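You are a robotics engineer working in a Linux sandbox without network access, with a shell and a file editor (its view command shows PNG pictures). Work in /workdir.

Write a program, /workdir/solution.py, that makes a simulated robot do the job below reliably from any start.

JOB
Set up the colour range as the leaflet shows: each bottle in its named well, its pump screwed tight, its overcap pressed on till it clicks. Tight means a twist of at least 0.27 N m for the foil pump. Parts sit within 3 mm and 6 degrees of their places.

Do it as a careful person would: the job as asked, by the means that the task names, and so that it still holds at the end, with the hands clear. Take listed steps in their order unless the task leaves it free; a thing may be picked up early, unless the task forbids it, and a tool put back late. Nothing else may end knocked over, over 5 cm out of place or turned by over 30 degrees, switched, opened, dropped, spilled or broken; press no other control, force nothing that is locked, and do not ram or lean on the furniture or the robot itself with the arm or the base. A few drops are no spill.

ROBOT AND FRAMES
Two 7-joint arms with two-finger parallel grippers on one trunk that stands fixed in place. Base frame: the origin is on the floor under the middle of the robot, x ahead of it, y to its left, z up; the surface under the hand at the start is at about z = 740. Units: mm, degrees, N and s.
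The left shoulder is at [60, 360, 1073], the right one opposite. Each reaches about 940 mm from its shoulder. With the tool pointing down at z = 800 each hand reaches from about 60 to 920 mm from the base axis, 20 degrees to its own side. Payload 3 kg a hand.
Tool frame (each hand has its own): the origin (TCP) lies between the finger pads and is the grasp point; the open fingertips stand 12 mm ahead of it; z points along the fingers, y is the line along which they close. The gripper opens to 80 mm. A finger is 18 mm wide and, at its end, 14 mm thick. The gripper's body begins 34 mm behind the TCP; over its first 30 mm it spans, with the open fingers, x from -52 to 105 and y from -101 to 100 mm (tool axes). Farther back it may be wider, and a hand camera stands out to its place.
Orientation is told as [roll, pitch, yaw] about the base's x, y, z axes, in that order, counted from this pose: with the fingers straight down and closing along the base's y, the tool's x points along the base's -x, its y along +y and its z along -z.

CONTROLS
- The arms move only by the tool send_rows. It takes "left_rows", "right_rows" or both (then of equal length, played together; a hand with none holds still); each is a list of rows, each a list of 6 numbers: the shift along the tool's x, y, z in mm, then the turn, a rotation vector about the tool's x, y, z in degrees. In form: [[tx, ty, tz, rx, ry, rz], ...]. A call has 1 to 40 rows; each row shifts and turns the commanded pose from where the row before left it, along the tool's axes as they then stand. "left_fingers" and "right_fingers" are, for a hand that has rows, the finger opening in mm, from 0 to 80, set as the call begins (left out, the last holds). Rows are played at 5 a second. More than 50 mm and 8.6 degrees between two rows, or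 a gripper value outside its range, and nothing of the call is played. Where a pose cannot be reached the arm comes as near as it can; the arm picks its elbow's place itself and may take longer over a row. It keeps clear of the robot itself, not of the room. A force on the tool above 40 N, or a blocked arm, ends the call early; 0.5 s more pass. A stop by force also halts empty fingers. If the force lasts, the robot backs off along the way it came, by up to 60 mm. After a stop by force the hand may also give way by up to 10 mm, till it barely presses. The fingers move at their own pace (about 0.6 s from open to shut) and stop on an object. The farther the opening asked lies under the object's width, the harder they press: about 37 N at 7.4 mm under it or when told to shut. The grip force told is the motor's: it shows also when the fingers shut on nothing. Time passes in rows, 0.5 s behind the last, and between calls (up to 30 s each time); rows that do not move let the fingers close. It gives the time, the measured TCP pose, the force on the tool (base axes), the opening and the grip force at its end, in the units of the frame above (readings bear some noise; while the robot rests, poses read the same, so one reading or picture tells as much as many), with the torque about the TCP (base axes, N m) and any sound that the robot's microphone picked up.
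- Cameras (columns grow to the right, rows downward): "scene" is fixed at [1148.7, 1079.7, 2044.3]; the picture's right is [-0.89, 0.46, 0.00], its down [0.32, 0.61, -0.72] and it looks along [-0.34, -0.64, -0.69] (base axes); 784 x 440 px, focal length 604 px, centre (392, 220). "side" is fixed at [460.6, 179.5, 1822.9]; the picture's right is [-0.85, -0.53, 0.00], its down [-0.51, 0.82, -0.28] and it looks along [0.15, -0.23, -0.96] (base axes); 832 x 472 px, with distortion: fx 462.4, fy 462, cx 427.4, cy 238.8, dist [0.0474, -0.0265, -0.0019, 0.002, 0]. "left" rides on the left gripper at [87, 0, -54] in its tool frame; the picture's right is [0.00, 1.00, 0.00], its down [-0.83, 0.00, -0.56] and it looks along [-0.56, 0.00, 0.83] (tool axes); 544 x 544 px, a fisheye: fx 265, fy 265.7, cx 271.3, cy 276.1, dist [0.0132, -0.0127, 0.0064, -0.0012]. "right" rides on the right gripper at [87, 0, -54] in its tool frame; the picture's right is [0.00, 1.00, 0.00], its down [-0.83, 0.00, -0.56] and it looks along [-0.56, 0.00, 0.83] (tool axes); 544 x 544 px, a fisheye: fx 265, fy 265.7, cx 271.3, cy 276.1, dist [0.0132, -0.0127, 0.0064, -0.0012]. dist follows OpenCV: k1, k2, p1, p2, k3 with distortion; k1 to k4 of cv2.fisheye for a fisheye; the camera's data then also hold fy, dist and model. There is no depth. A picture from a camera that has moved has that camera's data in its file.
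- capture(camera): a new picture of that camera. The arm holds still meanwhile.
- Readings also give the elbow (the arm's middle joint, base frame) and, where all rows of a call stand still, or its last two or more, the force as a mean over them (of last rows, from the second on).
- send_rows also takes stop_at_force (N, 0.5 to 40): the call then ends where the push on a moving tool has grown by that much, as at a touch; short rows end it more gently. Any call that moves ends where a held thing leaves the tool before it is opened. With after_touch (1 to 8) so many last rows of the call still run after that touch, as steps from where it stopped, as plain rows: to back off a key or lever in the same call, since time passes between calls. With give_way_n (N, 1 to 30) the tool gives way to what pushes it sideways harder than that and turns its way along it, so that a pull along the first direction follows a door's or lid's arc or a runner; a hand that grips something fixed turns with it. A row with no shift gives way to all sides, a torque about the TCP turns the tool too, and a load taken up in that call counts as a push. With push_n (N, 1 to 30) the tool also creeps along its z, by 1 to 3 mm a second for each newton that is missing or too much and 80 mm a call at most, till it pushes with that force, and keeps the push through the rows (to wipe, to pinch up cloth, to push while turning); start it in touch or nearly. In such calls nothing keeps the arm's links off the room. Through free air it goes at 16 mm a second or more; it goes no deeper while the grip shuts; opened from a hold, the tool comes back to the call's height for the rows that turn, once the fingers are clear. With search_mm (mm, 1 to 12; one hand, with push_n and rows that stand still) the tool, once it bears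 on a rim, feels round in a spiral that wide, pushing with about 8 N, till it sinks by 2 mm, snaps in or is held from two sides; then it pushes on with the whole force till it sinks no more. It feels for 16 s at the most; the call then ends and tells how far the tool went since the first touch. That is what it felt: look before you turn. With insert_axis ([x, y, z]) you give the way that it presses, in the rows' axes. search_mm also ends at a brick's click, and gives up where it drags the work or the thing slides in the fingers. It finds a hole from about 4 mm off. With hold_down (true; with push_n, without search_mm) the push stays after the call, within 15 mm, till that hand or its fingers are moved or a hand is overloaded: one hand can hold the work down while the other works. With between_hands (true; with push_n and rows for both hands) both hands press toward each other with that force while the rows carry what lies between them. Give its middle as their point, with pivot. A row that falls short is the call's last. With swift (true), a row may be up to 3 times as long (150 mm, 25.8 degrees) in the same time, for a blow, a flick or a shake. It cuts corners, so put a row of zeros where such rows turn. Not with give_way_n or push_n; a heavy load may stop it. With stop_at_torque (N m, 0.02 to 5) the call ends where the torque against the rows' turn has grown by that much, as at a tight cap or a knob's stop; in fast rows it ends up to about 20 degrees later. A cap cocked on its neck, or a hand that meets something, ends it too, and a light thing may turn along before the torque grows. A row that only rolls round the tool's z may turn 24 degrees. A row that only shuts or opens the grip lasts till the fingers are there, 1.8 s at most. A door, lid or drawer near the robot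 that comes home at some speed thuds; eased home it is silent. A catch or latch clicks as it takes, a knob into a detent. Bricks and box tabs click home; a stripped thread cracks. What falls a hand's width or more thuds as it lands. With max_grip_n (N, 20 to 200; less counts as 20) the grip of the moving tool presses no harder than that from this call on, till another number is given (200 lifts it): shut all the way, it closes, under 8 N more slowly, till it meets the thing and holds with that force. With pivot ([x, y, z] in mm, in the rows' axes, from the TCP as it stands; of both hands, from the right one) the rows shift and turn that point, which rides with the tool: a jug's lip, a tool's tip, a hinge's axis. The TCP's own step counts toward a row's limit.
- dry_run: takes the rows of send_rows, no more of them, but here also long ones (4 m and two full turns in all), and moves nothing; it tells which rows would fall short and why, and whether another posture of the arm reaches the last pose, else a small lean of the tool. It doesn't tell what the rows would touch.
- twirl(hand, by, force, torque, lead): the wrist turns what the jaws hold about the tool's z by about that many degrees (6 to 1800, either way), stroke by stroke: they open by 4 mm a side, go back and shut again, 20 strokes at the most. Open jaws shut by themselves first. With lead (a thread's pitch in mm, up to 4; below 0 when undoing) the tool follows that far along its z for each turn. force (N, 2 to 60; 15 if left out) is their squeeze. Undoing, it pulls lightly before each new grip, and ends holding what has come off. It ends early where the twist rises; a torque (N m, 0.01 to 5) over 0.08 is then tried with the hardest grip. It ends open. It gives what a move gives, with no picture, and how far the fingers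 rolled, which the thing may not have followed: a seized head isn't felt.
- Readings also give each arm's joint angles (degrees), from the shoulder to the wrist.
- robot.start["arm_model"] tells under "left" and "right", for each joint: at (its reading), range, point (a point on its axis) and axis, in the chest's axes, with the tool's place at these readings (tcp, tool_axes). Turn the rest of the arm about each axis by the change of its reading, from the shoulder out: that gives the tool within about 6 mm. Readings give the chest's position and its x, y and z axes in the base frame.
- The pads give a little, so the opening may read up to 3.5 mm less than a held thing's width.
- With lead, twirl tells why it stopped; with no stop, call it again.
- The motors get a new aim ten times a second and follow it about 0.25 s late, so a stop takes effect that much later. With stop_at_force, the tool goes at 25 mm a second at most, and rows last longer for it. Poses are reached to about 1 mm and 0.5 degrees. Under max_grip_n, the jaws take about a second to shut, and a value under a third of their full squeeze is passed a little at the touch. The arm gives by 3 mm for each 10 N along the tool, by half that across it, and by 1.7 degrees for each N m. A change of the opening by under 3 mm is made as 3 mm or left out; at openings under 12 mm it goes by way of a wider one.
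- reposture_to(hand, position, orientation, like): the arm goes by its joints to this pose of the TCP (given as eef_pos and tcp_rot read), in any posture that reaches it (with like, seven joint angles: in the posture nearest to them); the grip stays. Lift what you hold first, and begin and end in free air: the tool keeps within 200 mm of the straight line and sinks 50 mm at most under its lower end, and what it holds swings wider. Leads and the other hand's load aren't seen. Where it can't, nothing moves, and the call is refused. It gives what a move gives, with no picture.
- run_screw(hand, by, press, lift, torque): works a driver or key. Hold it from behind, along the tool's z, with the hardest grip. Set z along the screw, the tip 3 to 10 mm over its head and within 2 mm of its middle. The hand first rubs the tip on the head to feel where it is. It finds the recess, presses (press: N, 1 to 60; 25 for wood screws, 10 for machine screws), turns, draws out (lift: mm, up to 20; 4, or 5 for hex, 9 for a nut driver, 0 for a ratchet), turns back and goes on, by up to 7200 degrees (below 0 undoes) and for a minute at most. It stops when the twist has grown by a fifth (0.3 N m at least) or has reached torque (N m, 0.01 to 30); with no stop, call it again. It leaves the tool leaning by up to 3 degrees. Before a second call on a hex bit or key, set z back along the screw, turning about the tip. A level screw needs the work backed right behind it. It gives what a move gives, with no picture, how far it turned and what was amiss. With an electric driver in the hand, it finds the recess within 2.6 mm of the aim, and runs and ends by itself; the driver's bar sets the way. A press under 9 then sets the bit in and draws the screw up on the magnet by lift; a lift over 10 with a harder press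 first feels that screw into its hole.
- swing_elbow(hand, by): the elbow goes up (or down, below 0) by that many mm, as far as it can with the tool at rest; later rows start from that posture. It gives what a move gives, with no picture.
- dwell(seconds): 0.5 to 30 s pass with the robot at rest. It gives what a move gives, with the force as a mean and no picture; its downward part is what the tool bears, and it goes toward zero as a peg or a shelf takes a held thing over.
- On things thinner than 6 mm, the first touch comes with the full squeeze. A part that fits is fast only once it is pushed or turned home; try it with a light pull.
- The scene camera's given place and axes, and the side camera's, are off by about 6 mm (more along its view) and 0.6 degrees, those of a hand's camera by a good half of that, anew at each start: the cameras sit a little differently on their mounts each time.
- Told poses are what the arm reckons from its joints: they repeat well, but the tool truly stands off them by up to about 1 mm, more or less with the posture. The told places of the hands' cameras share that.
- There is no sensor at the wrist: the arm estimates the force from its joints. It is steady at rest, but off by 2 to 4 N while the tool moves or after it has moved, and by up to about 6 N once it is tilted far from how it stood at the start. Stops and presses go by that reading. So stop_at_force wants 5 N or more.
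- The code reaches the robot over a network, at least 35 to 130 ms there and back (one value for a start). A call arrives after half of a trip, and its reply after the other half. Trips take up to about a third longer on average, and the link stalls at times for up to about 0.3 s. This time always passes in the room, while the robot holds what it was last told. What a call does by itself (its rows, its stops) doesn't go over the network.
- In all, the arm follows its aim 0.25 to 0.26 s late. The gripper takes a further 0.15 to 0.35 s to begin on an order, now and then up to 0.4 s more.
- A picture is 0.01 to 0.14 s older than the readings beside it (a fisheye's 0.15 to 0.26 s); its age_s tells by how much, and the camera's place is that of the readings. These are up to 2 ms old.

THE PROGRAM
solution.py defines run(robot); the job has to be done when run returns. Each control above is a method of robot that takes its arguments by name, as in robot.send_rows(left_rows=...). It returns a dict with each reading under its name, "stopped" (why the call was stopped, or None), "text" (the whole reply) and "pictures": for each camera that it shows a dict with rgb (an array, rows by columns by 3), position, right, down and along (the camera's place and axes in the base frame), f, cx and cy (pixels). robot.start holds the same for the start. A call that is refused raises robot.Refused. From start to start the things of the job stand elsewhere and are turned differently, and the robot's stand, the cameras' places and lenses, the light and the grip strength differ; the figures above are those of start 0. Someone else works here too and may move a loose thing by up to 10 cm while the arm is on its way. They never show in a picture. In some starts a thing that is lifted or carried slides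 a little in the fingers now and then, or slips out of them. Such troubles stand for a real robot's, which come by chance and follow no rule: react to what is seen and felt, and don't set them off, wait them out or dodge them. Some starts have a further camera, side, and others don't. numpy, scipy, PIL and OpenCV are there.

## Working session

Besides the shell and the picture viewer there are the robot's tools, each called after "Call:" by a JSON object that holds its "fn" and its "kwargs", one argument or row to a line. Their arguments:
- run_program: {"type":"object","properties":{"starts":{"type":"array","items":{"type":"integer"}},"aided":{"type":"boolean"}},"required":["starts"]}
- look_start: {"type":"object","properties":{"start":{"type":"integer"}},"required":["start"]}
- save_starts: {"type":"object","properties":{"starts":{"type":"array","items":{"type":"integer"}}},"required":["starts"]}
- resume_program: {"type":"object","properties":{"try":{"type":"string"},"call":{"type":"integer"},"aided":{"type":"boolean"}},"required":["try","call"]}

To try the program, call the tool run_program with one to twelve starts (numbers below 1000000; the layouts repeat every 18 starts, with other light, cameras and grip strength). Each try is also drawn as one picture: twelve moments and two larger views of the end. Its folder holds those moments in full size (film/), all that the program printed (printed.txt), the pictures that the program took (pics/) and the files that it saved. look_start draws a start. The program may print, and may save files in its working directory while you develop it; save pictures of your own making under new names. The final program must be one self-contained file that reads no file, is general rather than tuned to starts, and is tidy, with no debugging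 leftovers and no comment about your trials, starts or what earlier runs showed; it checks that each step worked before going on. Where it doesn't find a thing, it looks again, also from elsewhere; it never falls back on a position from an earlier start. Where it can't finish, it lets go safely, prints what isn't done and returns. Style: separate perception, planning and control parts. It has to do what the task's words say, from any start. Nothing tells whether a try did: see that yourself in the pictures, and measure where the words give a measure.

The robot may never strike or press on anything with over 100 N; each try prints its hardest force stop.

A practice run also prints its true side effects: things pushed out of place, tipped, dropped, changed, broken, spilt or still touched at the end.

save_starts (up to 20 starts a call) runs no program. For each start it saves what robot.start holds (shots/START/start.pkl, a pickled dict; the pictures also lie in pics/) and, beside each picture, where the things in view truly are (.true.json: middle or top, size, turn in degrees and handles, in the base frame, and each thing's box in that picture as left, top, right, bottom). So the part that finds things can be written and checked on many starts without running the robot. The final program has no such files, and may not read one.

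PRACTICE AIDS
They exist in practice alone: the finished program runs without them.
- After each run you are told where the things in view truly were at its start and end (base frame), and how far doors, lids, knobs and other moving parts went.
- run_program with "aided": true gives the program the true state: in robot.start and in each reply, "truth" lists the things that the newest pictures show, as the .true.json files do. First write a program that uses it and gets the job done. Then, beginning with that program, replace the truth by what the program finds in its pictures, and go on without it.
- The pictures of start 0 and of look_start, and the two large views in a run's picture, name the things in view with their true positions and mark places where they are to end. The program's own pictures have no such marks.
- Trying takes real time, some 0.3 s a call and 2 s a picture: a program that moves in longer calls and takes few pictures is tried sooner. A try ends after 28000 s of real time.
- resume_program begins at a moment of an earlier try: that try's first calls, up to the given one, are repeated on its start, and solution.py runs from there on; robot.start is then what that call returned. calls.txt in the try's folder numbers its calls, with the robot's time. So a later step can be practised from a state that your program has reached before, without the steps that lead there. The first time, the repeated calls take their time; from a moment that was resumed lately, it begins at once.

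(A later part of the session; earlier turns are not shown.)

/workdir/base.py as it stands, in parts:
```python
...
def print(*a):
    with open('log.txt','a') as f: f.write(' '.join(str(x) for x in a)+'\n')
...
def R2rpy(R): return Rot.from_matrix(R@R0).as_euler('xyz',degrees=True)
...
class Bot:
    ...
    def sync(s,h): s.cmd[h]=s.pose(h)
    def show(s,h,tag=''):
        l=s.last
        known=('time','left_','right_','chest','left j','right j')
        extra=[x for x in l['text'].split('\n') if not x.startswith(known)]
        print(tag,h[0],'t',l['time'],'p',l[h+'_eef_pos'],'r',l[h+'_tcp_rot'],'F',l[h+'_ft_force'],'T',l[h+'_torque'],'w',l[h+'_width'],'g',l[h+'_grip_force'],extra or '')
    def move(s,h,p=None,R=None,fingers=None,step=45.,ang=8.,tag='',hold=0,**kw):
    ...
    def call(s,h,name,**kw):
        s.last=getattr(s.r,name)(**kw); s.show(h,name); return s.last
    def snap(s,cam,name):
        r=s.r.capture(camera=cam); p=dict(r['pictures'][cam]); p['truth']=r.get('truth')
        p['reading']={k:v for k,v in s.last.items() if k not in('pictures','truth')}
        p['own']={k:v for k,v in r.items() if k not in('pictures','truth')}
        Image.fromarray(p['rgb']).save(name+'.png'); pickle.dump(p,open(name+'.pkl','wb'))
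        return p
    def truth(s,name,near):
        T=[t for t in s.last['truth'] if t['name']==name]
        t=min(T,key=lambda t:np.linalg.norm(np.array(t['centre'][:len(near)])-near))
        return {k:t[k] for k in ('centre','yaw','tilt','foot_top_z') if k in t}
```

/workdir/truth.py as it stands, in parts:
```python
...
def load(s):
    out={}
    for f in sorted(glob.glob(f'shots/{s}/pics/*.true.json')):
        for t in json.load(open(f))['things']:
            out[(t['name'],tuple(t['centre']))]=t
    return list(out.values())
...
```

View /workdir/v/a.png

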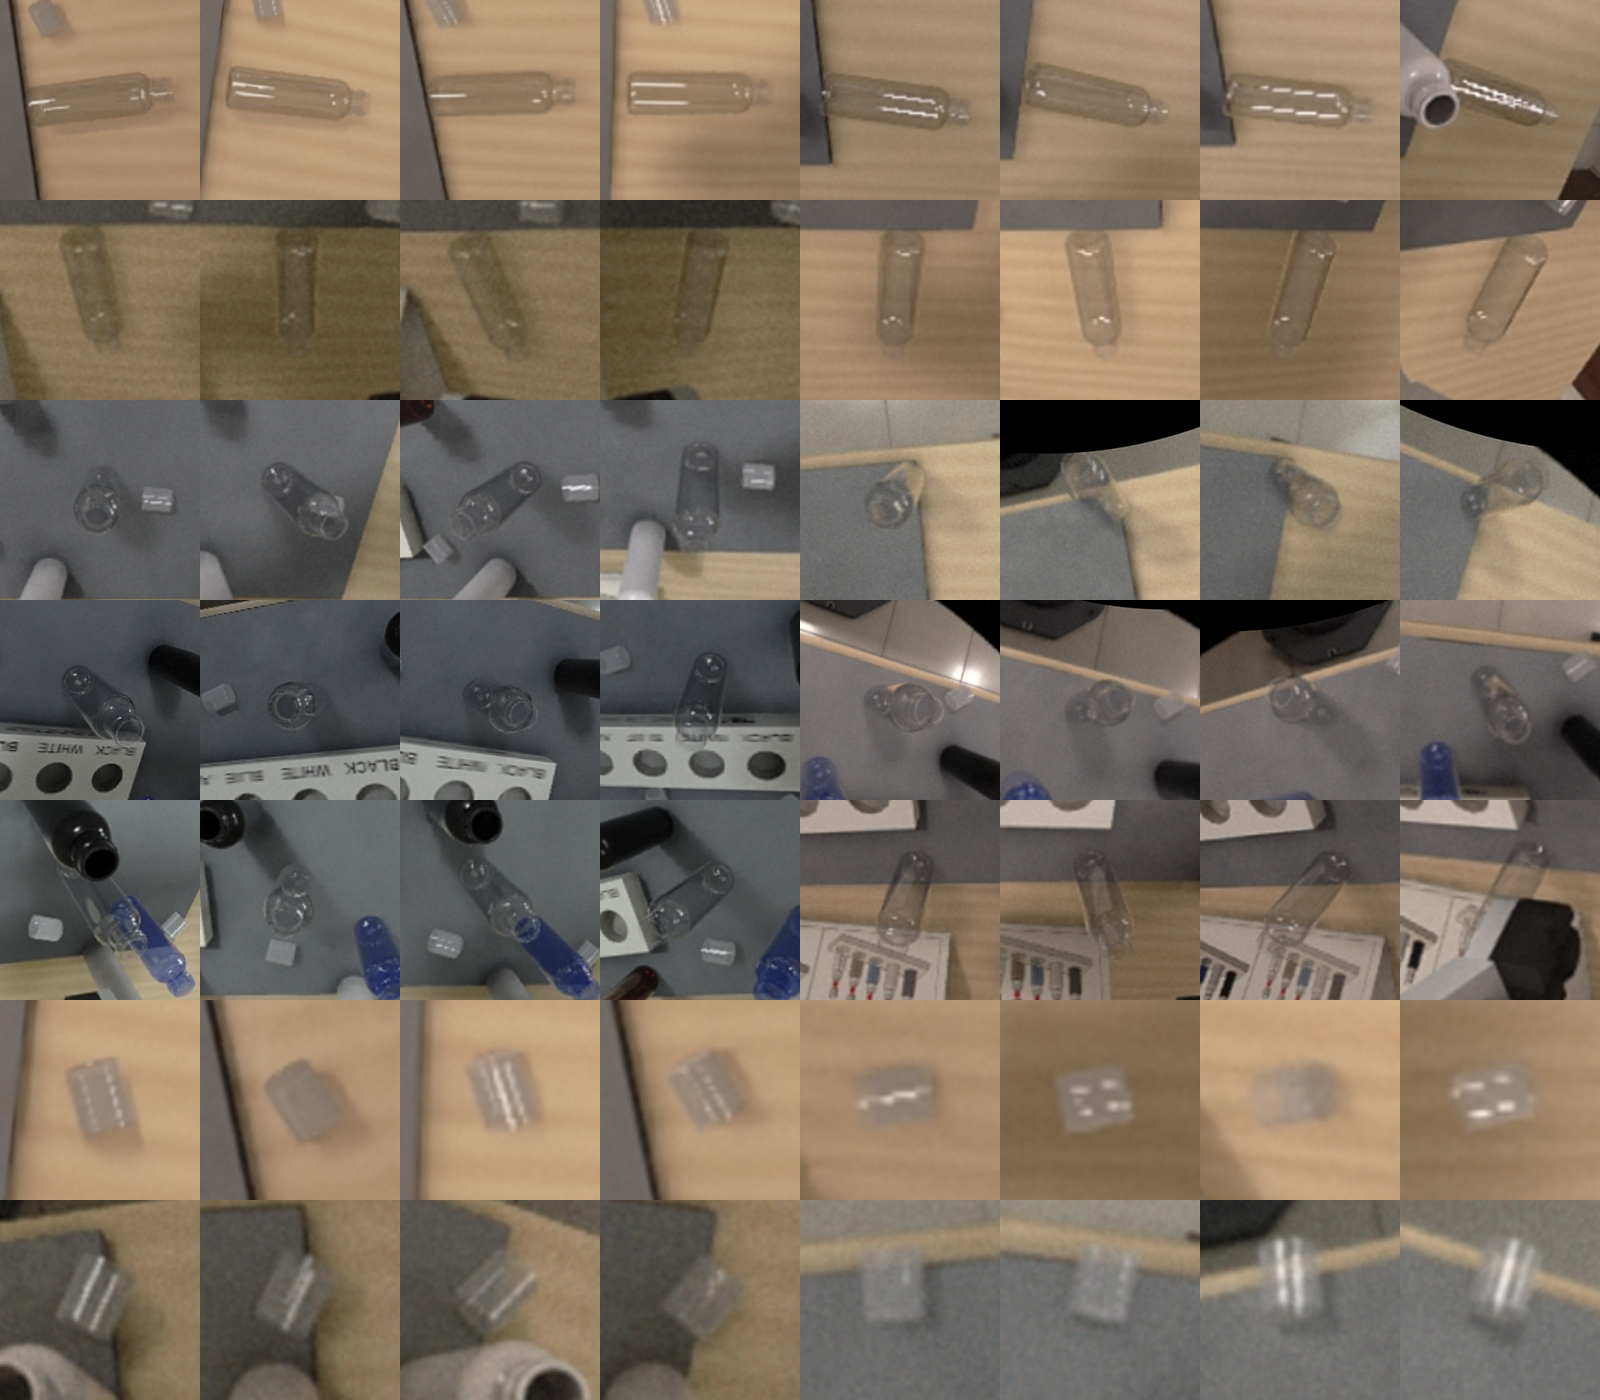

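```bash
cd /workdir; cat > kin.py <<'E'
def skew(v):
    return np.array([[0,-v[2],v[1]],[v[2],0,-v[0]],[-v[1],v[0],0.]])
class Chain:
    def __init__(s,start,hand):
        m=start['arm_model'][hand]; A=np.array(start['chest axes']); o=np.array(start['chest position'])
        s.at=np.radians(m['at']); s.lo,s.hi=np.radians(m['range']).T
        s.point=np.array(m['point'])@A+o; ax=np.array(m['axis'])@A; s.axis=ax/np.linalg.norm(ax,axis=1,keepdims=True)
        s.tcp=np.array(m['tcp'])@A+o; s.tool=Rot.from_matrix((np.array(m['tool_axes'])@A).T).as_matrix()
        s.K=[skew(a) for a in s.axis]
    def fk(s,q):
        q=np.atleast_2d(q); n=len(q); R=np.tile(np.eye(3),(n,1,1)); t=np.zeros((n,3)); P=np.empty((n,7,3)); A=np.empty((n,7,3))
        for i in range(7):
            P[:,i]=R@s.point[i]+t; A[:,i]=R@s.axis[i]; d=(q[:,i]-s.at[i])[:,None,None]
            R=R@(np.eye(3)+np.sin(d)*s.K[i]+(1-np.cos(d))*(s.K[i]@s.K[i])); t=P[:,i]-R@s.point[i]
        return R@s.tcp+t,R@s.tool,P,A
    def ik(s,p,R,q,it=60,margin=8):
        q=np.array(np.atleast_2d(q),float); m=np.radians(margin)
        for k in range(it):
            pp,RR,P,A=s.fk(q)
            e=np.concatenate([(p-pp)/300,Rot.from_matrix(R@RR.transpose(0,2,1)).as_rotvec()],1)
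            J=np.concatenate([np.cross(A,pp[:,None]-P)/300,A],2).transpose(0,2,1)
            z=(np.clip(s.lo+0.6-q,0,None)-np.clip(q-s.hi+0.6,0,None))*(0.3 if k<it-8 else 0)
            H=J@J.transpose(0,2,1)+1e-3*np.eye(6)
            dq=(J.transpose(0,2,1)@np.linalg.solve(H,(e-(J@z[...,None])[...,0])[...,None]))[...,0]+z
            dq*=np.minimum(1,0.4/(np.abs(dq).max(1,keepdims=True)+1e-9))
            q=np.clip(q+dq,s.lo+m,s.hi-m)
        return q,np.linalg.norm(e,axis=1)*300<1.0
E
cat > t_kin.py <<'E'
from base import *
del print
exec(open('kin.py').read())
st=pickle.load(open('shots/7/start.pkl','rb'))
np.set_printoptions(precision=0,suppress=True,linewidth=200)
for n in ('right3','right6','left5'):
    r=pickle.load(open(f'runs/005_start7/{n}.pkl','rb'))['reading']; h=n[:-1]; c=Chain(st,h)
    p,R,P,A=c.fk(np.radians(r[h+'_joint angles'])); print((p[0]-r[h+'_eef_pos'])*10,R2rpy(R[0])-r[h+'_tcp_rot'])
c=Chain(st,'left'); rng=np.random.default_rng(0)
# camera up, pointing forward: x_t=+Z, z_t=+X
R=np.array([[0,0,1.],[0,-1,0],[1,0,0]]).T
for tgt in ([554,-258,825],[604,98,825],[604,-158,825],[754,-258,825],[754,98,825]):
    q,ok=c.ik(np.array(tgt),R,rng.uniform(c.lo,c.hi,(200,7)))
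    q=q[ok]; P=c.fk(q)[2]; mg=np.minimum(q-c.lo,c.hi-q).min(1)
    print(tgt,ok.sum())
    for i in np.argsort(-mg)[[0,1,5,10,20]] if len(q)>20 else range(len(q)): print('  ',np.degrees(q[i]),'elbow',P[i,3],'wrist',P[i,4],'a6',c.fk(q[i])[3][0,5]*100,int(np.degrees(mg[i])))
E
python3 t_kin.py
```

```text
[-1. -3. -3.] [0. 0. 0.]
[ 4. -1. -0.] [ 0. -0.  0.]
[-6. -4. -0.] [ 0.  0. -0.]
[554, -258, 825] 74
   [  61.   65.    3.   75. -114.   75.  -38.] elbow [ 213.   78. 1133.] wrist [ 347. -204.  894.] a6 [  0. -79.  61.] 34
   [  58.   65.    7.   75. -117.   76.  -39.] elbow [ 221.   82. 1133.] wrist [ 347. -203.  894.] a6 [  0. -78.  62.] 34
   [  72.   66.  -13.   74. -101.   66.  -36.] elbow [ 178.   61. 1129.] wrist [ 347. -207.  896.] a6 [  0. -81.  58.] 33
   [ 76.  67. -19.  74. -97.  63. -35.] elbow [ 165.   55. 1126.] wrist [ 347. -207.  897.] a6 [  0. -82.  58.] 32
   [  47.   67.   23.   76. -128.   84.  -42.] elbow [ 254.  102. 1124.] wrist [ 347. -199.  890.] a6 [  0. -74.  67.] 31
[604, 98, 825] 41
   [  92.   61.  -51.  125. -123.   50.   18.] elbow [ 113.   56. 1180.] wrist [397.  71. 909.] a6 [  0. -95. -31.] 37
   [  95.   65.  -54.  125. -122.   46.   20.] elbow [ 100.   49. 1165.] wrist [397.  68. 908.] a6 [  0. -94. -34.] 34
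   [ -85.  -65.  126.  125. -122.   46.   20.] elbow [ 100.   49. 1164.] wrist [397.  68. 908.] a6 [  0. -94. -34.] 34
   [ -90.  -59.  130.  125. -124.   51.   17.] elbow [ 121.   61. 1188.] wrist [397.  73. 909.] a6 [  0. -96. -29.] 33
   [  59.   41.  -21.  129. -136.   72.    1.] elbow [ 222.  148. 1261.] wrist [397.  96. 913.] a6 [   0. -100.   -2.] 28
[604, -158, 825] 79
   [  59.   56.   -6.   91. -117.   69.  -26.] elbow [ 224.   99. 1181.] wrist [ 397. -119.  904.] a6 [  0. -90.  44.] 42
   [  64.   57.  -12.   91. -114.   66.  -25.] elbow [ 209.   89. 1178.] wrist [ 397. -121.  905.] a6 [  0. -91.  42.] 42
   [  69.   58.  -18.   90. -110.   62.  -24.] elbow [ 194.   80. 1174.] wrist [ 397. -123.  906.] a6 [  0. -92.  40.] 41
   [  42.   57.   15.   93. -130.   79.  -32.] elbow [ 275.  138. 1178.] wrist [ 397. -111.  900.] a6 [  0. -85.  53.] 33
   [  41.   57.   17.   93. -131.   80.  -33.] elbow [ 279.  141. 1177.] wrist [ 397. -111.  899.] a6 [  0. -84.  54.] 32
[754, -258, 825] 0
[754, 98, 825] 51
   [  68.   66.  -46.   98. -131.   44.   12.] elbow [ 234.   94. 1149.] wrist [547.  80. 911.] a6 [  0. -98. -20.] 32
   [  67.   66.  -46.   98. -131.   44.   12.] elbow [ 235.   95. 1149.] wrist [547.  80. 911.] a6 [  0. -98. -20.] 32
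   [  67.   66.  -46.   99. -131.   45.   11.] elbow [ 236.   96. 1151.] wrist [547.  81. 911.] a6 [  0. -98. -19.] 32
   [-111.  -68.  132.   98. -130.   43.   13.] elbow [ 230.   90. 1142.] wrist [547.  78. 911.] a6 [  0. -97. -22.] 31
   [  69.   68.  -48.   98. -130.   43.   13.] elbow [ 229.   89. 1141.] wrist [547.  78. 911.] a6 [  0. -97. -23.] 31
```

```bash
cd /workdir; cat > ex6.py <<'E'
def run(robot):
    b=Bot(robot); W=np.array([604,98.5])
    def st():
        p=b.truth('foil pump',W); q=b.truth('display bottle',W); print('   pump',p['centre'],p['yaw'],p['tilt'],'bottle',q['centre'],q['yaw'],q['tilt'],'rel',(q['yaw']-p['yaw'])%360)
    b.move('right',fingers=34,hold=4); b.call('right','dwell',seconds=1); b.snap('right','c0'); st()
    b.move('right',[*W,886],[0,0,120],step=5,hold=2); st()
    b.move('right',fingers=0,hold=4,tag='grip'); st()
    for k in range(3):
      for i in range(6):
        b.last=robot.send_rows(right_rows=[[0,0,0,0,0,8]]*5+[[0]*6]*1,push_n=28,stop_at_torque=0.5,hold_down=False); b.show('right'); st()
        if b.last['stopped']: break
      b.sync('right'); b.move('right',fingers=34,hold=4); st()
      b.last=robot.send_rows(right_rows=[[0,0,0,0,0,-20]]*(2*i+2)); b.sync('right')
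      b.move('right',[*W,884],hold=2); b.move('right',fingers=0,hold=4,tag='grip'); st()
E
cat base.py ex6.py > solution.py; grep -n "" runs/006_start7/calls.txt | sed -n 26,33p
```

```text
26:26 42.3 s send_rows
27:27 42.3 s capture
28:28 45.1 s send_rows
29:29 45.1 s capture
30:30 73.3 s twirl
31:31 102.9 s twirl
32:32 132.2 s twirl
33:33 132.3 s capture
```

Call:
{"fn": "resume_program", "kwargs": {
  "try": "006_start7",
  "call": 29,
  "aided": true
}}

```text
start 7: the program ran to its end; ended at 112 s after 35 calls; force stops 1, the hardest at 68 N; side effects: range pump is still touched; range pump head is still touched; picture: runs/008_start7/film.png
truly, at the start (base frame, mm): display bottle middle [478.0, 131.0, 812.0], turned -11.0 degrees; display bottle middle [699.0, 346.0, 812.0], turned -84.0 degrees; display bottle middle [504.0, 276.0, 812.0], turned 12.0 degrees; display bottle middle [481.0, 68.0, 812.0], turned -154.0 degrees; display bottle middle [547.0, 397.0, 812.0], turned 66.0 degrees; foil pump middle [487.0, -226.0, 829.0], turned -90.0 degrees; pump overcap middle [425.0, 87.0, 761.0], turned 25.0 degrees; foil pump middle [487.0, -276.0, 829.0], turned -90.0 degrees; pump overcap middle [691.0, 135.0, 761.0], turned -172.0 degrees; foil pump middle [487.0, -326.0, 829.0], turned -90.0 degrees; pump overcap middle [645.0, 197.0, 761.0], turned -85.0 degrees; foil pump middle [487.0, -376.0, 829.0], turned -90.0 degrees; pump overcap middle [447.0, 9.0, 761.0], turned -64.0 degrees; foil pump middle [487.0, -426.0, 829.0], turned -90.0 degrees; pump overcap middle [474.0, -117.0, 761.0], turned 27.0 degrees; second foil pump head middle [487.0, -276.0, 901.0], slid to -0.0 (shut 0.0, open 5.0)
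truly, at the end (base frame, mm): display bottle middle [605.0, 97.0, 821.0], turned -19.0 degrees; display bottle middle [699.0, 346.0, 812.0], turned -84.0 degrees; display bottle middle [504.0, 276.0, 812.0], turned 12.0 degrees; display bottle middle [481.0, 68.0, 812.0], turned -154.0 degrees; display bottle middle [547.0, 397.0, 812.0], turned 66.0 degrees; foil pump middle [605.0, 97.0, 834.0], turned 38.0 degrees; pump overcap middle [425.0, 87.0, 761.0], turned 25.0 degrees; foil pump middle [486.0, -282.0, 829.0], turned -86.0 degrees; pump overcap middle [691.0, 135.0, 761.0], turned -172.0 degrees; foil pump middle [487.0, -326.0, 829.0], turned -90.0 degrees; pump overcap middle [645.0, 197.0, 761.0], turned -85.0 degrees; foil pump middle [487.0, -376.0, 829.0], turned -90.0 degrees; pump overcap middle [447.0, 9.0, 761.0], turned -64.0 degrees; foil pump middle [487.0, -426.0, 829.0], turned -90.0 degrees; pump overcap middle [474.0, -117.0, 761.0], turned 27.0 degrees; first foil pump head middle [606.0, 95.0, 904.0], slid to 2.0 (shut 0.0, open 5.0)
truly, parts that move: second foil pump head slides from 0 (shut) to 5 (open) mm: -0 at the start, -0 to -0 on the way, -0 at the end; fourth foil pump head slides from 0 (shut) to 5 (open) mm: -0 at the start, -0 to -0 on the way, -0 at the end; first foil pump head slides from 0 (shut) to 5 (open) mm: -0 at the start, -0 to 5 on the way, 2 at the end
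```

```bash
cd /workdir; cat runs/008_start7/log.txt | cut -c1-330
```

```text
 r t 47.1 p [603.2, 98.9, 896.9] r [0.0, 0.1, 0.1] F [-2.5, -0.6, -0.9] T [0.14, -0.24, -0.11] w 33.5 g 0.0 
dwell r t 48.6 p [603.1, 98.9, 896.9] r [0.0, 0.1, 0.1] F [-2.5, -0.5, -0.8] T [0.14, -0.24, -0.12] w 33.5 g 0.1 
   pump [603.0, 94.0, 845.0] -90.0 8 bottle [604.0, 98.0, 820.0] -11.0 0 rel 79.0
 r t 52.8 p [604.1, 98.6, 886.3] r [-0.2, -0.1, 119.8] F [-2.2, 0.5, -1.9] T [0.04, -0.24, 0.02] w 33.5 g 0.0 
   pump [604.0, 98.0, 835.0] -82.0 0 bottle [604.0, 98.0, 820.0] -11.0 0 rel 71.0
grip r t 54.8 p [604.0, 98.7, 886.4] r [-0.2, -0.1, 119.8] F [-2.0, 0.6, -1.7] T [0.03, -0.25, 0.0] w 26.3 g 43.3 
   pump [604.0, 98.0, 835.0] -82.0 1 bottle [604.0, 98.0, 820.0] -11.0 0 rel 71.0
 r t 56.5 p [605.6, 100.3, 885.6] r [-0.1, 0.1, 80.1] F [-5.3, -0.6, 25.5] T [-0.48, 0.11, -0.09] w 26.3 g 43.2 
   pump [606.0, 100.0, 835.0] -121.0 1 bottle [606.0, 100.0, 820.0] -13.0 1 rel 108.0
 r t 58.3 p [606.4, 100.4, 885.0] r [-0.3, -0.4, 40.1] F [-4.7, -2.3, 27.9] T [-0.16, -0.14, 0.22] w 26.3 g 43.3 
   pump [607.0, 100.0, 834.0] -161.0 1 bottle [606.0, 100.0, 820.0] -14.0 1 rel 147.0
 r t 60.0 p [607.1, 99.8, 884.6] r [-0.1, -0.8, 0.1] F [-3.5, -2.1, 29.8] T [-0.45, -0.09, 0.18] w 26.2 g 43.1 
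   pump [607.0, 99.0, 834.0] 159.0 1 bottle [607.0, 99.0, 820.0] -14.0 1 rel 187.0
 r t 61.8 p [606.6, 99.0, 884.2] r [-0.1, -0.7, -40.1] F [-3.6, -6.1, 27.3] T [-0.42, -0.08, 0.13] w 26.2 g 43.3 
   pump [607.0, 99.0, 834.0] 119.0 1 bottle [607.0, 99.0, 820.0] -15.0 1 rel 226.0
 r t 63.5 p [605.6, 99.9, 883.6] r [0.0, -0.2, -80.2] F [-4.0, -2.0, 30.2] T [-0.44, 0.54, -0.01] w 26.2 g 43.2 
   pump [606.0, 99.0, 833.0] 79.0 0 bottle [606.0, 99.0, 820.0] -15.0 0 rel 266.0
 r t 65.0 p [607.2, 97.4, 884.0] r [-0.8, 0.5, -104.8] F [-2.5, -0.3, 4.8] T [0.06, 0.28, 0.03] w 26.1 g 43.3 ['right hand out of reach, approached as far as the arm can: row 4 (row 4: joint 7 at its end (1 is at the shoulder); short by 0.0 mm and 1.0 degrees)', 'stops so far: 1, the hardest at 68 N', 'stopped in row 5 (right ha
   pump [607.0, 98.0, 833.0] 55.0 1 bottle [607.0, 98.0, 821.0] -15.0 1 rel 290.0
 r t 67.5 p [607.2, 97.4, 884.1] r [-0.8, 0.5, -104.7] F [-0.5, 1.3, 1.0] T [0.02, 0.14, 0.03] w 34.1 g 0.0 ['stops so far: 1, the hardest at 68 N']
   pump [606.0, 99.0, 833.0] 55.0 0 bottle [606.0, 99.0, 820.0] -16.0 0 rel 289.0
 r t 71.6 p [603.8, 98.8, 883.6] r [-0.1, -0.8, 135.5] F [-2.0, -0.3, 2.2] T [0.04, -0.12, 0.04] w 34.1 g 0.0 ['stops so far: 1, the hardest at 68 N']
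grip r t 73.6 p [603.9, 98.8, 883.6] r [-0.1, -0.8, 135.5] F [-2.0, -0.2, 2.2] T [0.03, -0.12, 0.04] w 26.9 g 43.1 ['stops so far: 1, the hardest at 68 N']
   pump [605.0, 98.0, 833.0] 55.0 0 bottle [605.0, 98.0, 820.0] -16.0 0 rel 289.0
 r t 75.3 p [605.7, 99.7, 882.3] r [-0.1, -0.9, 95.4] F [-1.5, -3.1, 25.4] T [-0.26, 0.18, 0.01] w 26.9 g 42.7 ['stops so far: 1, the hardest at 68 N']
   pump [606.0, 99.0, 833.0] 15.0 0 bottle [606.0, 99.0, 820.0] -18.0 0 rel 327.0
 r t 77.1 p [606.5, 99.8, 882.0] r [0.3, -1.1, 55.5] F [-1.3, 0.1, 27.8] T [-0.18, -0.13, 0.11] w 26.9 g 43.0 ['stops so far: 1, the hardest at 68 N']
   pump [606.0, 99.0, 832.0] -25.0 0 bottle [606.0, 99.0, 820.0] -19.0 0 rel 6.0
 r t 78.8 p [607.3, 99.3, 881.5] r [0.6, -0.8, 15.4] F [-2.4, -1.8, 27.5] T [-0.34, -0.35, 0.02] w 26.9 g 42.9 ['stops so far: 1, the hardest at 68 N']
   pump [606.0, 99.0, 832.0] -65.0 1 bottle [606.0, 99.0, 820.0] -20.0 1 rel 45.0
 r t 80.6 p [607.4, 98.6, 881.0] r [0.6, -0.1, -24.6] F [-1.4, -3.5, 27.3] T [-0.48, -0.23, 0.1] w 26.9 g 43.2 ['stops so far: 1, the hardest at 68 N']
   pump [606.0, 99.0, 832.0] -105.0 1 bottle [606.0, 99.0, 820.0] -21.0 1 rel 84.0
 r t 82.3 p [606.4, 99.0, 880.4] r [0.4, 0.3, -64.6] F [-2.4, -3.2, 27.2] T [-0.39, 0.1, 0.02] w 26.8 g 42.7 ['stops so far: 1, the hardest at 68 N']
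   pump [606.0, 100.0, 831.0] -144.0 1 bottle [606.0, 99.0, 820.0] -22.0 1 rel 122.0
 r t 84.1 p [606.2, 99.0, 879.9] r [-0.2, 0.9, -104.6] F [-1.6, -3.0, 26.8] T [-0.04, -0.21, -0.03] w 26.8 g 43.2 ['stops so far: 1, the hardest at 68 N']
   pump [606.0, 100.0, 831.0] 176.0 1 bottle [606.0, 99.0, 820.0] -23.0 1 rel 161.0
 r t 86.8 p [606.3, 98.8, 880.5] r [-0.1, 0.9, -104.6] F [-1.4, -0.3, 1.5] T [-0.03, -0.15, -0.03] w 33.8 g 0.0 ['stops so far: 1, the hardest at 68 N']
   pump [606.0, 99.0, 831.0] 176.0 0 bottle [606.0, 99.0, 820.0] -23.0 0 rel 161.0
 r t 90.9 p [602.5, 97.4, 878.7] r [-0.5, -0.8, 135.5] F [-0.1, 2.5, 5.2] T [-0.21, -0.05, -0.04] w 33.8 g 0.0 ['stops so far: 1, the hardest at 68 N']
grip r t 92.8 p [602.6, 97.4, 878.7] r [-0.7, -0.7, 135.7] F [-0.1, 2.4, 5.5] T [-0.27, -0.03, 0.01] w 27.3 g 42.7 ['stops so far: 1, the hardest at 68 N']
   pump [604.0, 98.0, 833.0] 47.0 1 bottle [604.0, 98.0, 821.0] -19.0 1 rel 294.0
 r t 94.6 p [604.0, 98.9, 877.5] r [-0.1, -1.0, 95.7] F [-4.3, -1.1, 26.2] T [-0.39, -0.04, 0.04] w 27.3 g 42.6 ['stops so far: 1, the hardest at 68 N']
   pump [605.0, 99.0, 833.0] 7.0 1 bottle [605.0, 99.0, 820.0] -20.0 0 rel 333.0
 r t 96.3 p [604.7, 99.1, 877.4] r [0.4, -1.0, 55.7] F [-2.4, -1.1, 28.2] T [-0.24, -0.22, 0.01] w 27.3 g 42.9 ['stops so far: 1, the hardest at 68 N']
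   pump [606.0, 99.0, 832.0] -33.0 0 bottle [606.0, 99.0, 820.0] -21.0 0 rel 12.0
 r t 98.1 p [605.6, 98.6, 876.9] r [0.9, -0.5, 15.6] F [-1.5, -2.2, 29.6] T [-0.05, -0.25, 0.05] w 27.3 g 43.5 ['stops so far: 1, the hardest at 68 N']
   pump [606.0, 99.0, 832.0] -73.0 1 bottle [606.0, 99.0, 820.0] -22.0 1 rel 51.0
 r t 99.8 p [605.7, 98.4, 876.6] r [0.7, -0.1, -24.3] F [-1.3, -2.2, 28.3] T [-0.3, -0.22, 0.14] w 27.3 g 43.5 ['stops so far: 1, the hardest at 68 N']
   pump [606.0, 99.0, 831.0] -113.0 1 bottle [606.0, 99.0, 820.0] -23.0 1 rel 90.0
 r t 101.6 p [605.3, 98.3, 876.3] r [0.5, 0.2, -64.4] F [-0.2, -3.6, 26.2] T [-0.42, 0.0, 0.09] w 27.3 g 42.5 ['stops so far: 1, the hardest at 68 N']
   pump [606.0, 99.0, 831.0] -153.0 1 bottle [606.0, 99.0, 820.0] -24.0 1 rel 129.0
 r t 103.3 p [605.0, 97.9, 876.0] r [0.1, 0.7, -104.4] F [-1.9, -2.4, 27.1] T [-0.29, -0.09, 0.1] w 27.3 g 42.9 ['stops so far: 1, the hardest at 68 N']
   pump [605.0, 98.0, 831.0] 167.0 1 bottle [605.0, 99.0, 820.0] -26.0 1 rel 167.0
 r t 106.2 p [605.2, 97.2, 876.8] r [0.0, 0.7, -104.4] F [-1.4, 0.3, 1.1] T [-0.04, -0.11, 0.02] w 34.3 g 0.1 ['stops so far: 1, the hardest at 68 N']
   pump [605.0, 100.0, 831.0] 167.0 1 bottle [605.0, 100.0, 821.0] -26.0 1 rel 167.0
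 r t 110.3 p [603.2, 96.6, 876.6] r [-0.5, -0.7, 135.4] F [-1.4, 2.0, 9.7] T [0.05, -0.08, -0.12] w 34.3 g 0.1 ['stops so far: 1, the hardest at 68 N']
grip r t 112.2 p [603.6, 96.9, 876.7] r [-0.4, -0.7, 135.5] F [-1.6, 1.5, 9.8] T [0.07, -0.08, -0.13] w 27.0 g 43.2 ['stops so far: 1, the hardest at 68 N']
   pump [605.0, 97.0, 834.0] 38.0 2 bottle [605.0, 97.0, 821.0] -19.0 1 rel 303.0
```

```bash
cd /workdir && ls && cat base.py && cat kin.py && cat cam.py && cat ex6.py
```

```text
base.py
cam.py
crops.py
ex1.py
ex2.py
ex3.py
ex4.py
ex5.py
ex6.py
fit0.py
kin.py
mont.py
pics
runs
shots
solution.py
start0
sv
t_kin.py
truth.py
v
vg.py
import numpy as np, math, json, pickle
from scipy.spatial.transform import Rotation as Rot
from PIL import Image
def print(*a):
    with open('log.txt','a') as f: f.write(' '.join(str(x) for x in a)+'\n')
R0=np.diag([-1.,1.,-1.])
def rpy2R(rpy): return Rot.from_euler('xyz',rpy,degrees=True).as_matrix()@R0
def R2rpy(R): return Rot.from_matrix(R@R0).as_euler('xyz',degrees=True)
def rows_between(p0,Ra,p1,Rb,step=45.,ang=8.):
    rv=Rot.from_matrix(Ra.T@Rb).as_rotvec()
    n=max(1,int(math.ceil(max(np.linalg.norm(p1-p0)/step,np.degrees(np.linalg.norm(rv))/ang))))
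    rows=[];R=Ra
    dR=Rot.from_rotvec(rv/n).as_matrix()
    for i in range(n):
        rows.append([*map(float,R.T@((p1-p0)/n)),*map(float,np.degrees(rv/n))]); R=R@dR
    return rows
class Bot:
    def __init__(s,robot):
        s.r=robot; s.last=robot.start; s.cmd={h:s.pose(h) for h in ('left','right')}
    def pose(s,h): return np.array(s.last[h+'_eef_pos'],float),rpy2R(s.last[h+'_tcp_rot'])
    def sync(s,h): s.cmd[h]=s.pose(h)
    def show(s,h,tag=''):
        l=s.last
        known=('time','left_','right_','chest','left j','right j')
        extra=[x for x in l['text'].split('\n') if not x.startswith(known)]
        print(tag,h[0],'t',l['time'],'p',l[h+'_eef_pos'],'r',l[h+'_tcp_rot'],'F',l[h+'_ft_force'],'T',l[h+'_torque'],'w',l[h+'_width'],'g',l[h+'_grip_force'],extra or '')
    def move(s,h,p=None,R=None,fingers=None,step=45.,ang=8.,tag='',hold=0,**kw):
        p0,Ra=s.cmd[h]
        p=p0 if p is None else np.array(p,float)
        R=Ra if R is None else (rpy2R(R) if np.ndim(R)==1 else R)
        rows=rows_between(p0,Ra,p,R,step,ang)+[[0]*6]*hold
        s.cmd[h]=(p,R)
        while rows:
            a={h+'_rows':rows[:40],**kw}
            if fingers is not None: a[h+'_fingers']=fingers
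            s.last=s.r.send_rows(**a); rows=rows[40:]
            if s.last['stopped']: s.sync(h); break
        if np.linalg.norm(s.pose(h)[0]-p)>5: s.sync(h)
        s.show(h,tag)
        return s.last
    def call(s,h,name,**kw):
        s.last=getattr(s.r,name)(**kw); s.show(h,name); return s.last
    def snap(s,cam,name):
        r=s.r.capture(camera=cam); p=dict(r['pictures'][cam]); p['truth']=r.get('truth')
        p['reading']={k:v for k,v in s.last.items() if k not in('pictures','truth')}
        p['own']={k:v for k,v in r.items() if k not in('pictures','truth')}
        Image.fromarray(p['rgb']).save(name+'.png'); pickle.dump(p,open(name+'.pkl','wb'))
        return p
    def truth(s,name,near):
        T=[t for t in s.last['truth'] if t['name']==name]
        t=min(T,key=lambda t:np.linalg.norm(np.array(t['centre'][:len(near)])-near))
        return {k:t[k] for k in ('centre','yaw','tilt','foot_top_z') if k in t}
def skew(v):
    return np.array([[0,-v[2],v[1]],[v[2],0,-v[0]],[-v[1],v[0],0.]])
class Chain:
    def __init__(s,start,hand):
        m=start['arm_model'][hand]; A=np.array(start['chest axes']); o=np.array(start['chest position'])
        s.at=np.radians(m['at']); s.lo,s.hi=np.radians(m['range']).T
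        s.point=np.array(m['point'])@A+o; ax=np.array(m['axis'])@A; s.axis=ax/np.linalg.norm(ax,axis=1,keepdims=True)
        s.tcp=np.array(m['tcp'])@A+o; s.tool=Rot.from_matrix((np.array(m['tool_axes'])@A).T).as_matrix()
        s.K=[skew(a) for a in s.axis]
    def fk(s,q):
        q=np.atleast_2d(q); n=len(q); R=np.tile(np.eye(3),(n,1,1)); t=np.zeros((n,3)); P=np.empty((n,7,3)); A=np.empty((n,7,3))
        for i in range(7):
            P[:,i]=R@s.point[i]+t; A[:,i]=R@s.axis[i]; d=(q[:,i]-s.at[i])[:,None,None]
            R=R@(np.eye(3)+np.sin(d)*s.K[i]+(1-np.cos(d))*(s.K[i]@s.K[i])); t=P[:,i]-R@s.point[i]
        return R@s.tcp+t,R@s.tool,P,A
    def ik(s,p,R,q,it=60,margin=8):
        q=np.array(np.atleast_2d(q),float); m=np.radians(margin)
        for k in range(it):
            pp,RR,P,A=s.fk(q)
            e=np.concatenate([(p-pp)/300,Rot.from_matrix(R@RR.transpose(0,2,1)).as_rotvec()],1)
            J=np.concatenate([np.cross(A,pp[:,None]-P)/300,A],2).transpose(0,2,1)
            z=(np.clip(s.lo+0.6-q,0,None)-np.clip(q-s.hi+0.6,0,None))*(0.3 if k<it-8 else 0)
            H=J@J.transpose(0,2,1)+1e-3*np.eye(6)
            dq=(J.transpose(0,2,1)@np.linalg.solve(H,(e-(J@z[...,None])[...,0])[...,None]))[...,0]+z
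            dq*=np.minimum(1,0.4/(np.abs(dq).max(1,keepdims=True)+1e-9))
            q=np.clip(q+dq,s.lo+m,s.hi-m)
        return q,np.linalg.norm(e,axis=1)*300<1.0
import numpy as np, cv2, pickle, json
from PIL import Image
def loadpic(path):
    if path.endswith('.pkl'): return pickle.load(open(path,'rb'))
    p=json.load(open(path[:-4]+'.json')); p['rgb']=np.array(Image.open(path).convert('RGB')); return p
class Cam:
    def __init__(s,p):
        s.rgb=p['rgb']; s.pos=np.array(p['position'],float)
        R=np.array([p['right'],p['down'],p['along']],float).T
        u,_,vt=np.linalg.svd(R); s.R=u@vt
        s.fx=p['f']; s.fy=p.get('fy',p['f']); s.cx=p['cx']; s.cy=p['cy']; s.model=p.get('model'); s.k=np.array(p.get('dist',[0]*5),float)
    def proj(s,P):
        q=(np.asarray(P,float)-s.pos)@s.R
        x,y,z=q[...,0],q[...,1],q[...,2]
        if s.model=='fisheye':
            r=np.hypot(x,y)+1e-12; t=np.arctan2(r,z); t2=t*t; k=s.k
            d=t*(1+t2*(k[0]+t2*(k[1]+t2*(k[2]+t2*k[3]))))/r
            a,b=x*d,y*d
        else:
            a,b=x/z,y/z
            if s.model=='radial':
                k=s.k; r2=a*a+b*b; f=1+r2*(k[0]+r2*(k[1]+r2*k[4]))
                a,b=a*f+2*k[2]*a*b+k[3]*(r2+2*a*a), b*f+k[2]*(r2+2*b*b)+2*k[3]*a*b
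        return np.stack([a*s.fx+s.cx,b*s.fy+s.cy],-1)
    def ray(s,uv):
        uv=np.asarray(uv,float); a=(uv[...,0]-s.cx)/s.fx; b=(uv[...,1]-s.cy)/s.fy
        if s.model=='fisheye':
            d=np.hypot(a,b)+1e-12; t=d.copy(); k=s.k
            for _ in range(6):
                t2=t*t; t=d/(1+t2*(k[0]+t2*(k[1]+t2*(k[2]+t2*k[3]))))
            q=np.stack([a/d*np.sin(t),b/d*np.sin(t),np.cos(t)],-1)
        else:
            q=np.stack([a,b,np.ones_like(a)],-1); q/=np.linalg.norm(q,axis=-1,keepdims=True)
        return q@s.R.T
    def hit(s,uv,z):
        r=s.ray(uv); return s.pos+r*((z-s.pos[2])/r[...,2])[...,None]
    def ortho(s,x0,x1,y0,y1,z,res=1.0):
        # rows: x decreasing ; cols: y decreasing (as robot sees)
        X,Y=np.meshgrid(np.arange(x1,x0,-res),np.arange(y1,y0,-res),indexing='ij')
        uv=s.proj(np.stack([X,Y,np.full_like(X,z)],-1)).astype(np.float32)
        return cv2.remap(s.rgb,uv[...,0],uv[...,1],cv2.INTER_CUBIC)
def triang(cams,uvs):
    A=np.zeros((3,3));b=np.zeros(3)
    for c,uv in zip(cams,uvs):
        r=c.ray(np.array(uv,float)); M=np.eye(3)-np.outer(r,r); A+=M; b+=M@c.pos
    P=np.linalg.solve(A,b); return P,[np.round(c.proj(P)-uv,1) for c,uv in zip(cams,uvs)]
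def run(robot):
    b=Bot(robot); W=np.array([604,98.5])
    def st():
        p=b.truth('foil pump',W); q=b.truth('display bottle',W); print('   pump',p['centre'],p['yaw'],p['tilt'],'bottle',q['centre'],q['yaw'],q['tilt'],'rel',(q['yaw']-p['yaw'])%360)
    b.move('right',fingers=34,hold=4); b.call('right','dwell',seconds=1); b.snap('right','c0'); st()
    b.move('right',[*W,886],[0,0,120],step=5,hold=2); st()
    b.move('right',fingers=0,hold=4,tag='grip'); st()
    for k in range(3):
      for i in range(6):
        b.last=robot.send_rows(right_rows=[[0,0,0,0,0,8]]*5+[[0]*6]*1,push_n=28,stop_at_torque=0.5,hold_down=False); b.show('right'); st()
        if b.last['stopped']: break
      b.sync('right'); b.move('right',fingers=34,hold=4); st()
      b.last=robot.send_rows(right_rows=[[0,0,0,0,0,-20]]*(2*i+2)); b.sync('right')
      b.move('right',[*W,884],hold=2); b.move('right',fingers=0,hold=4,tag='grip'); st()
```

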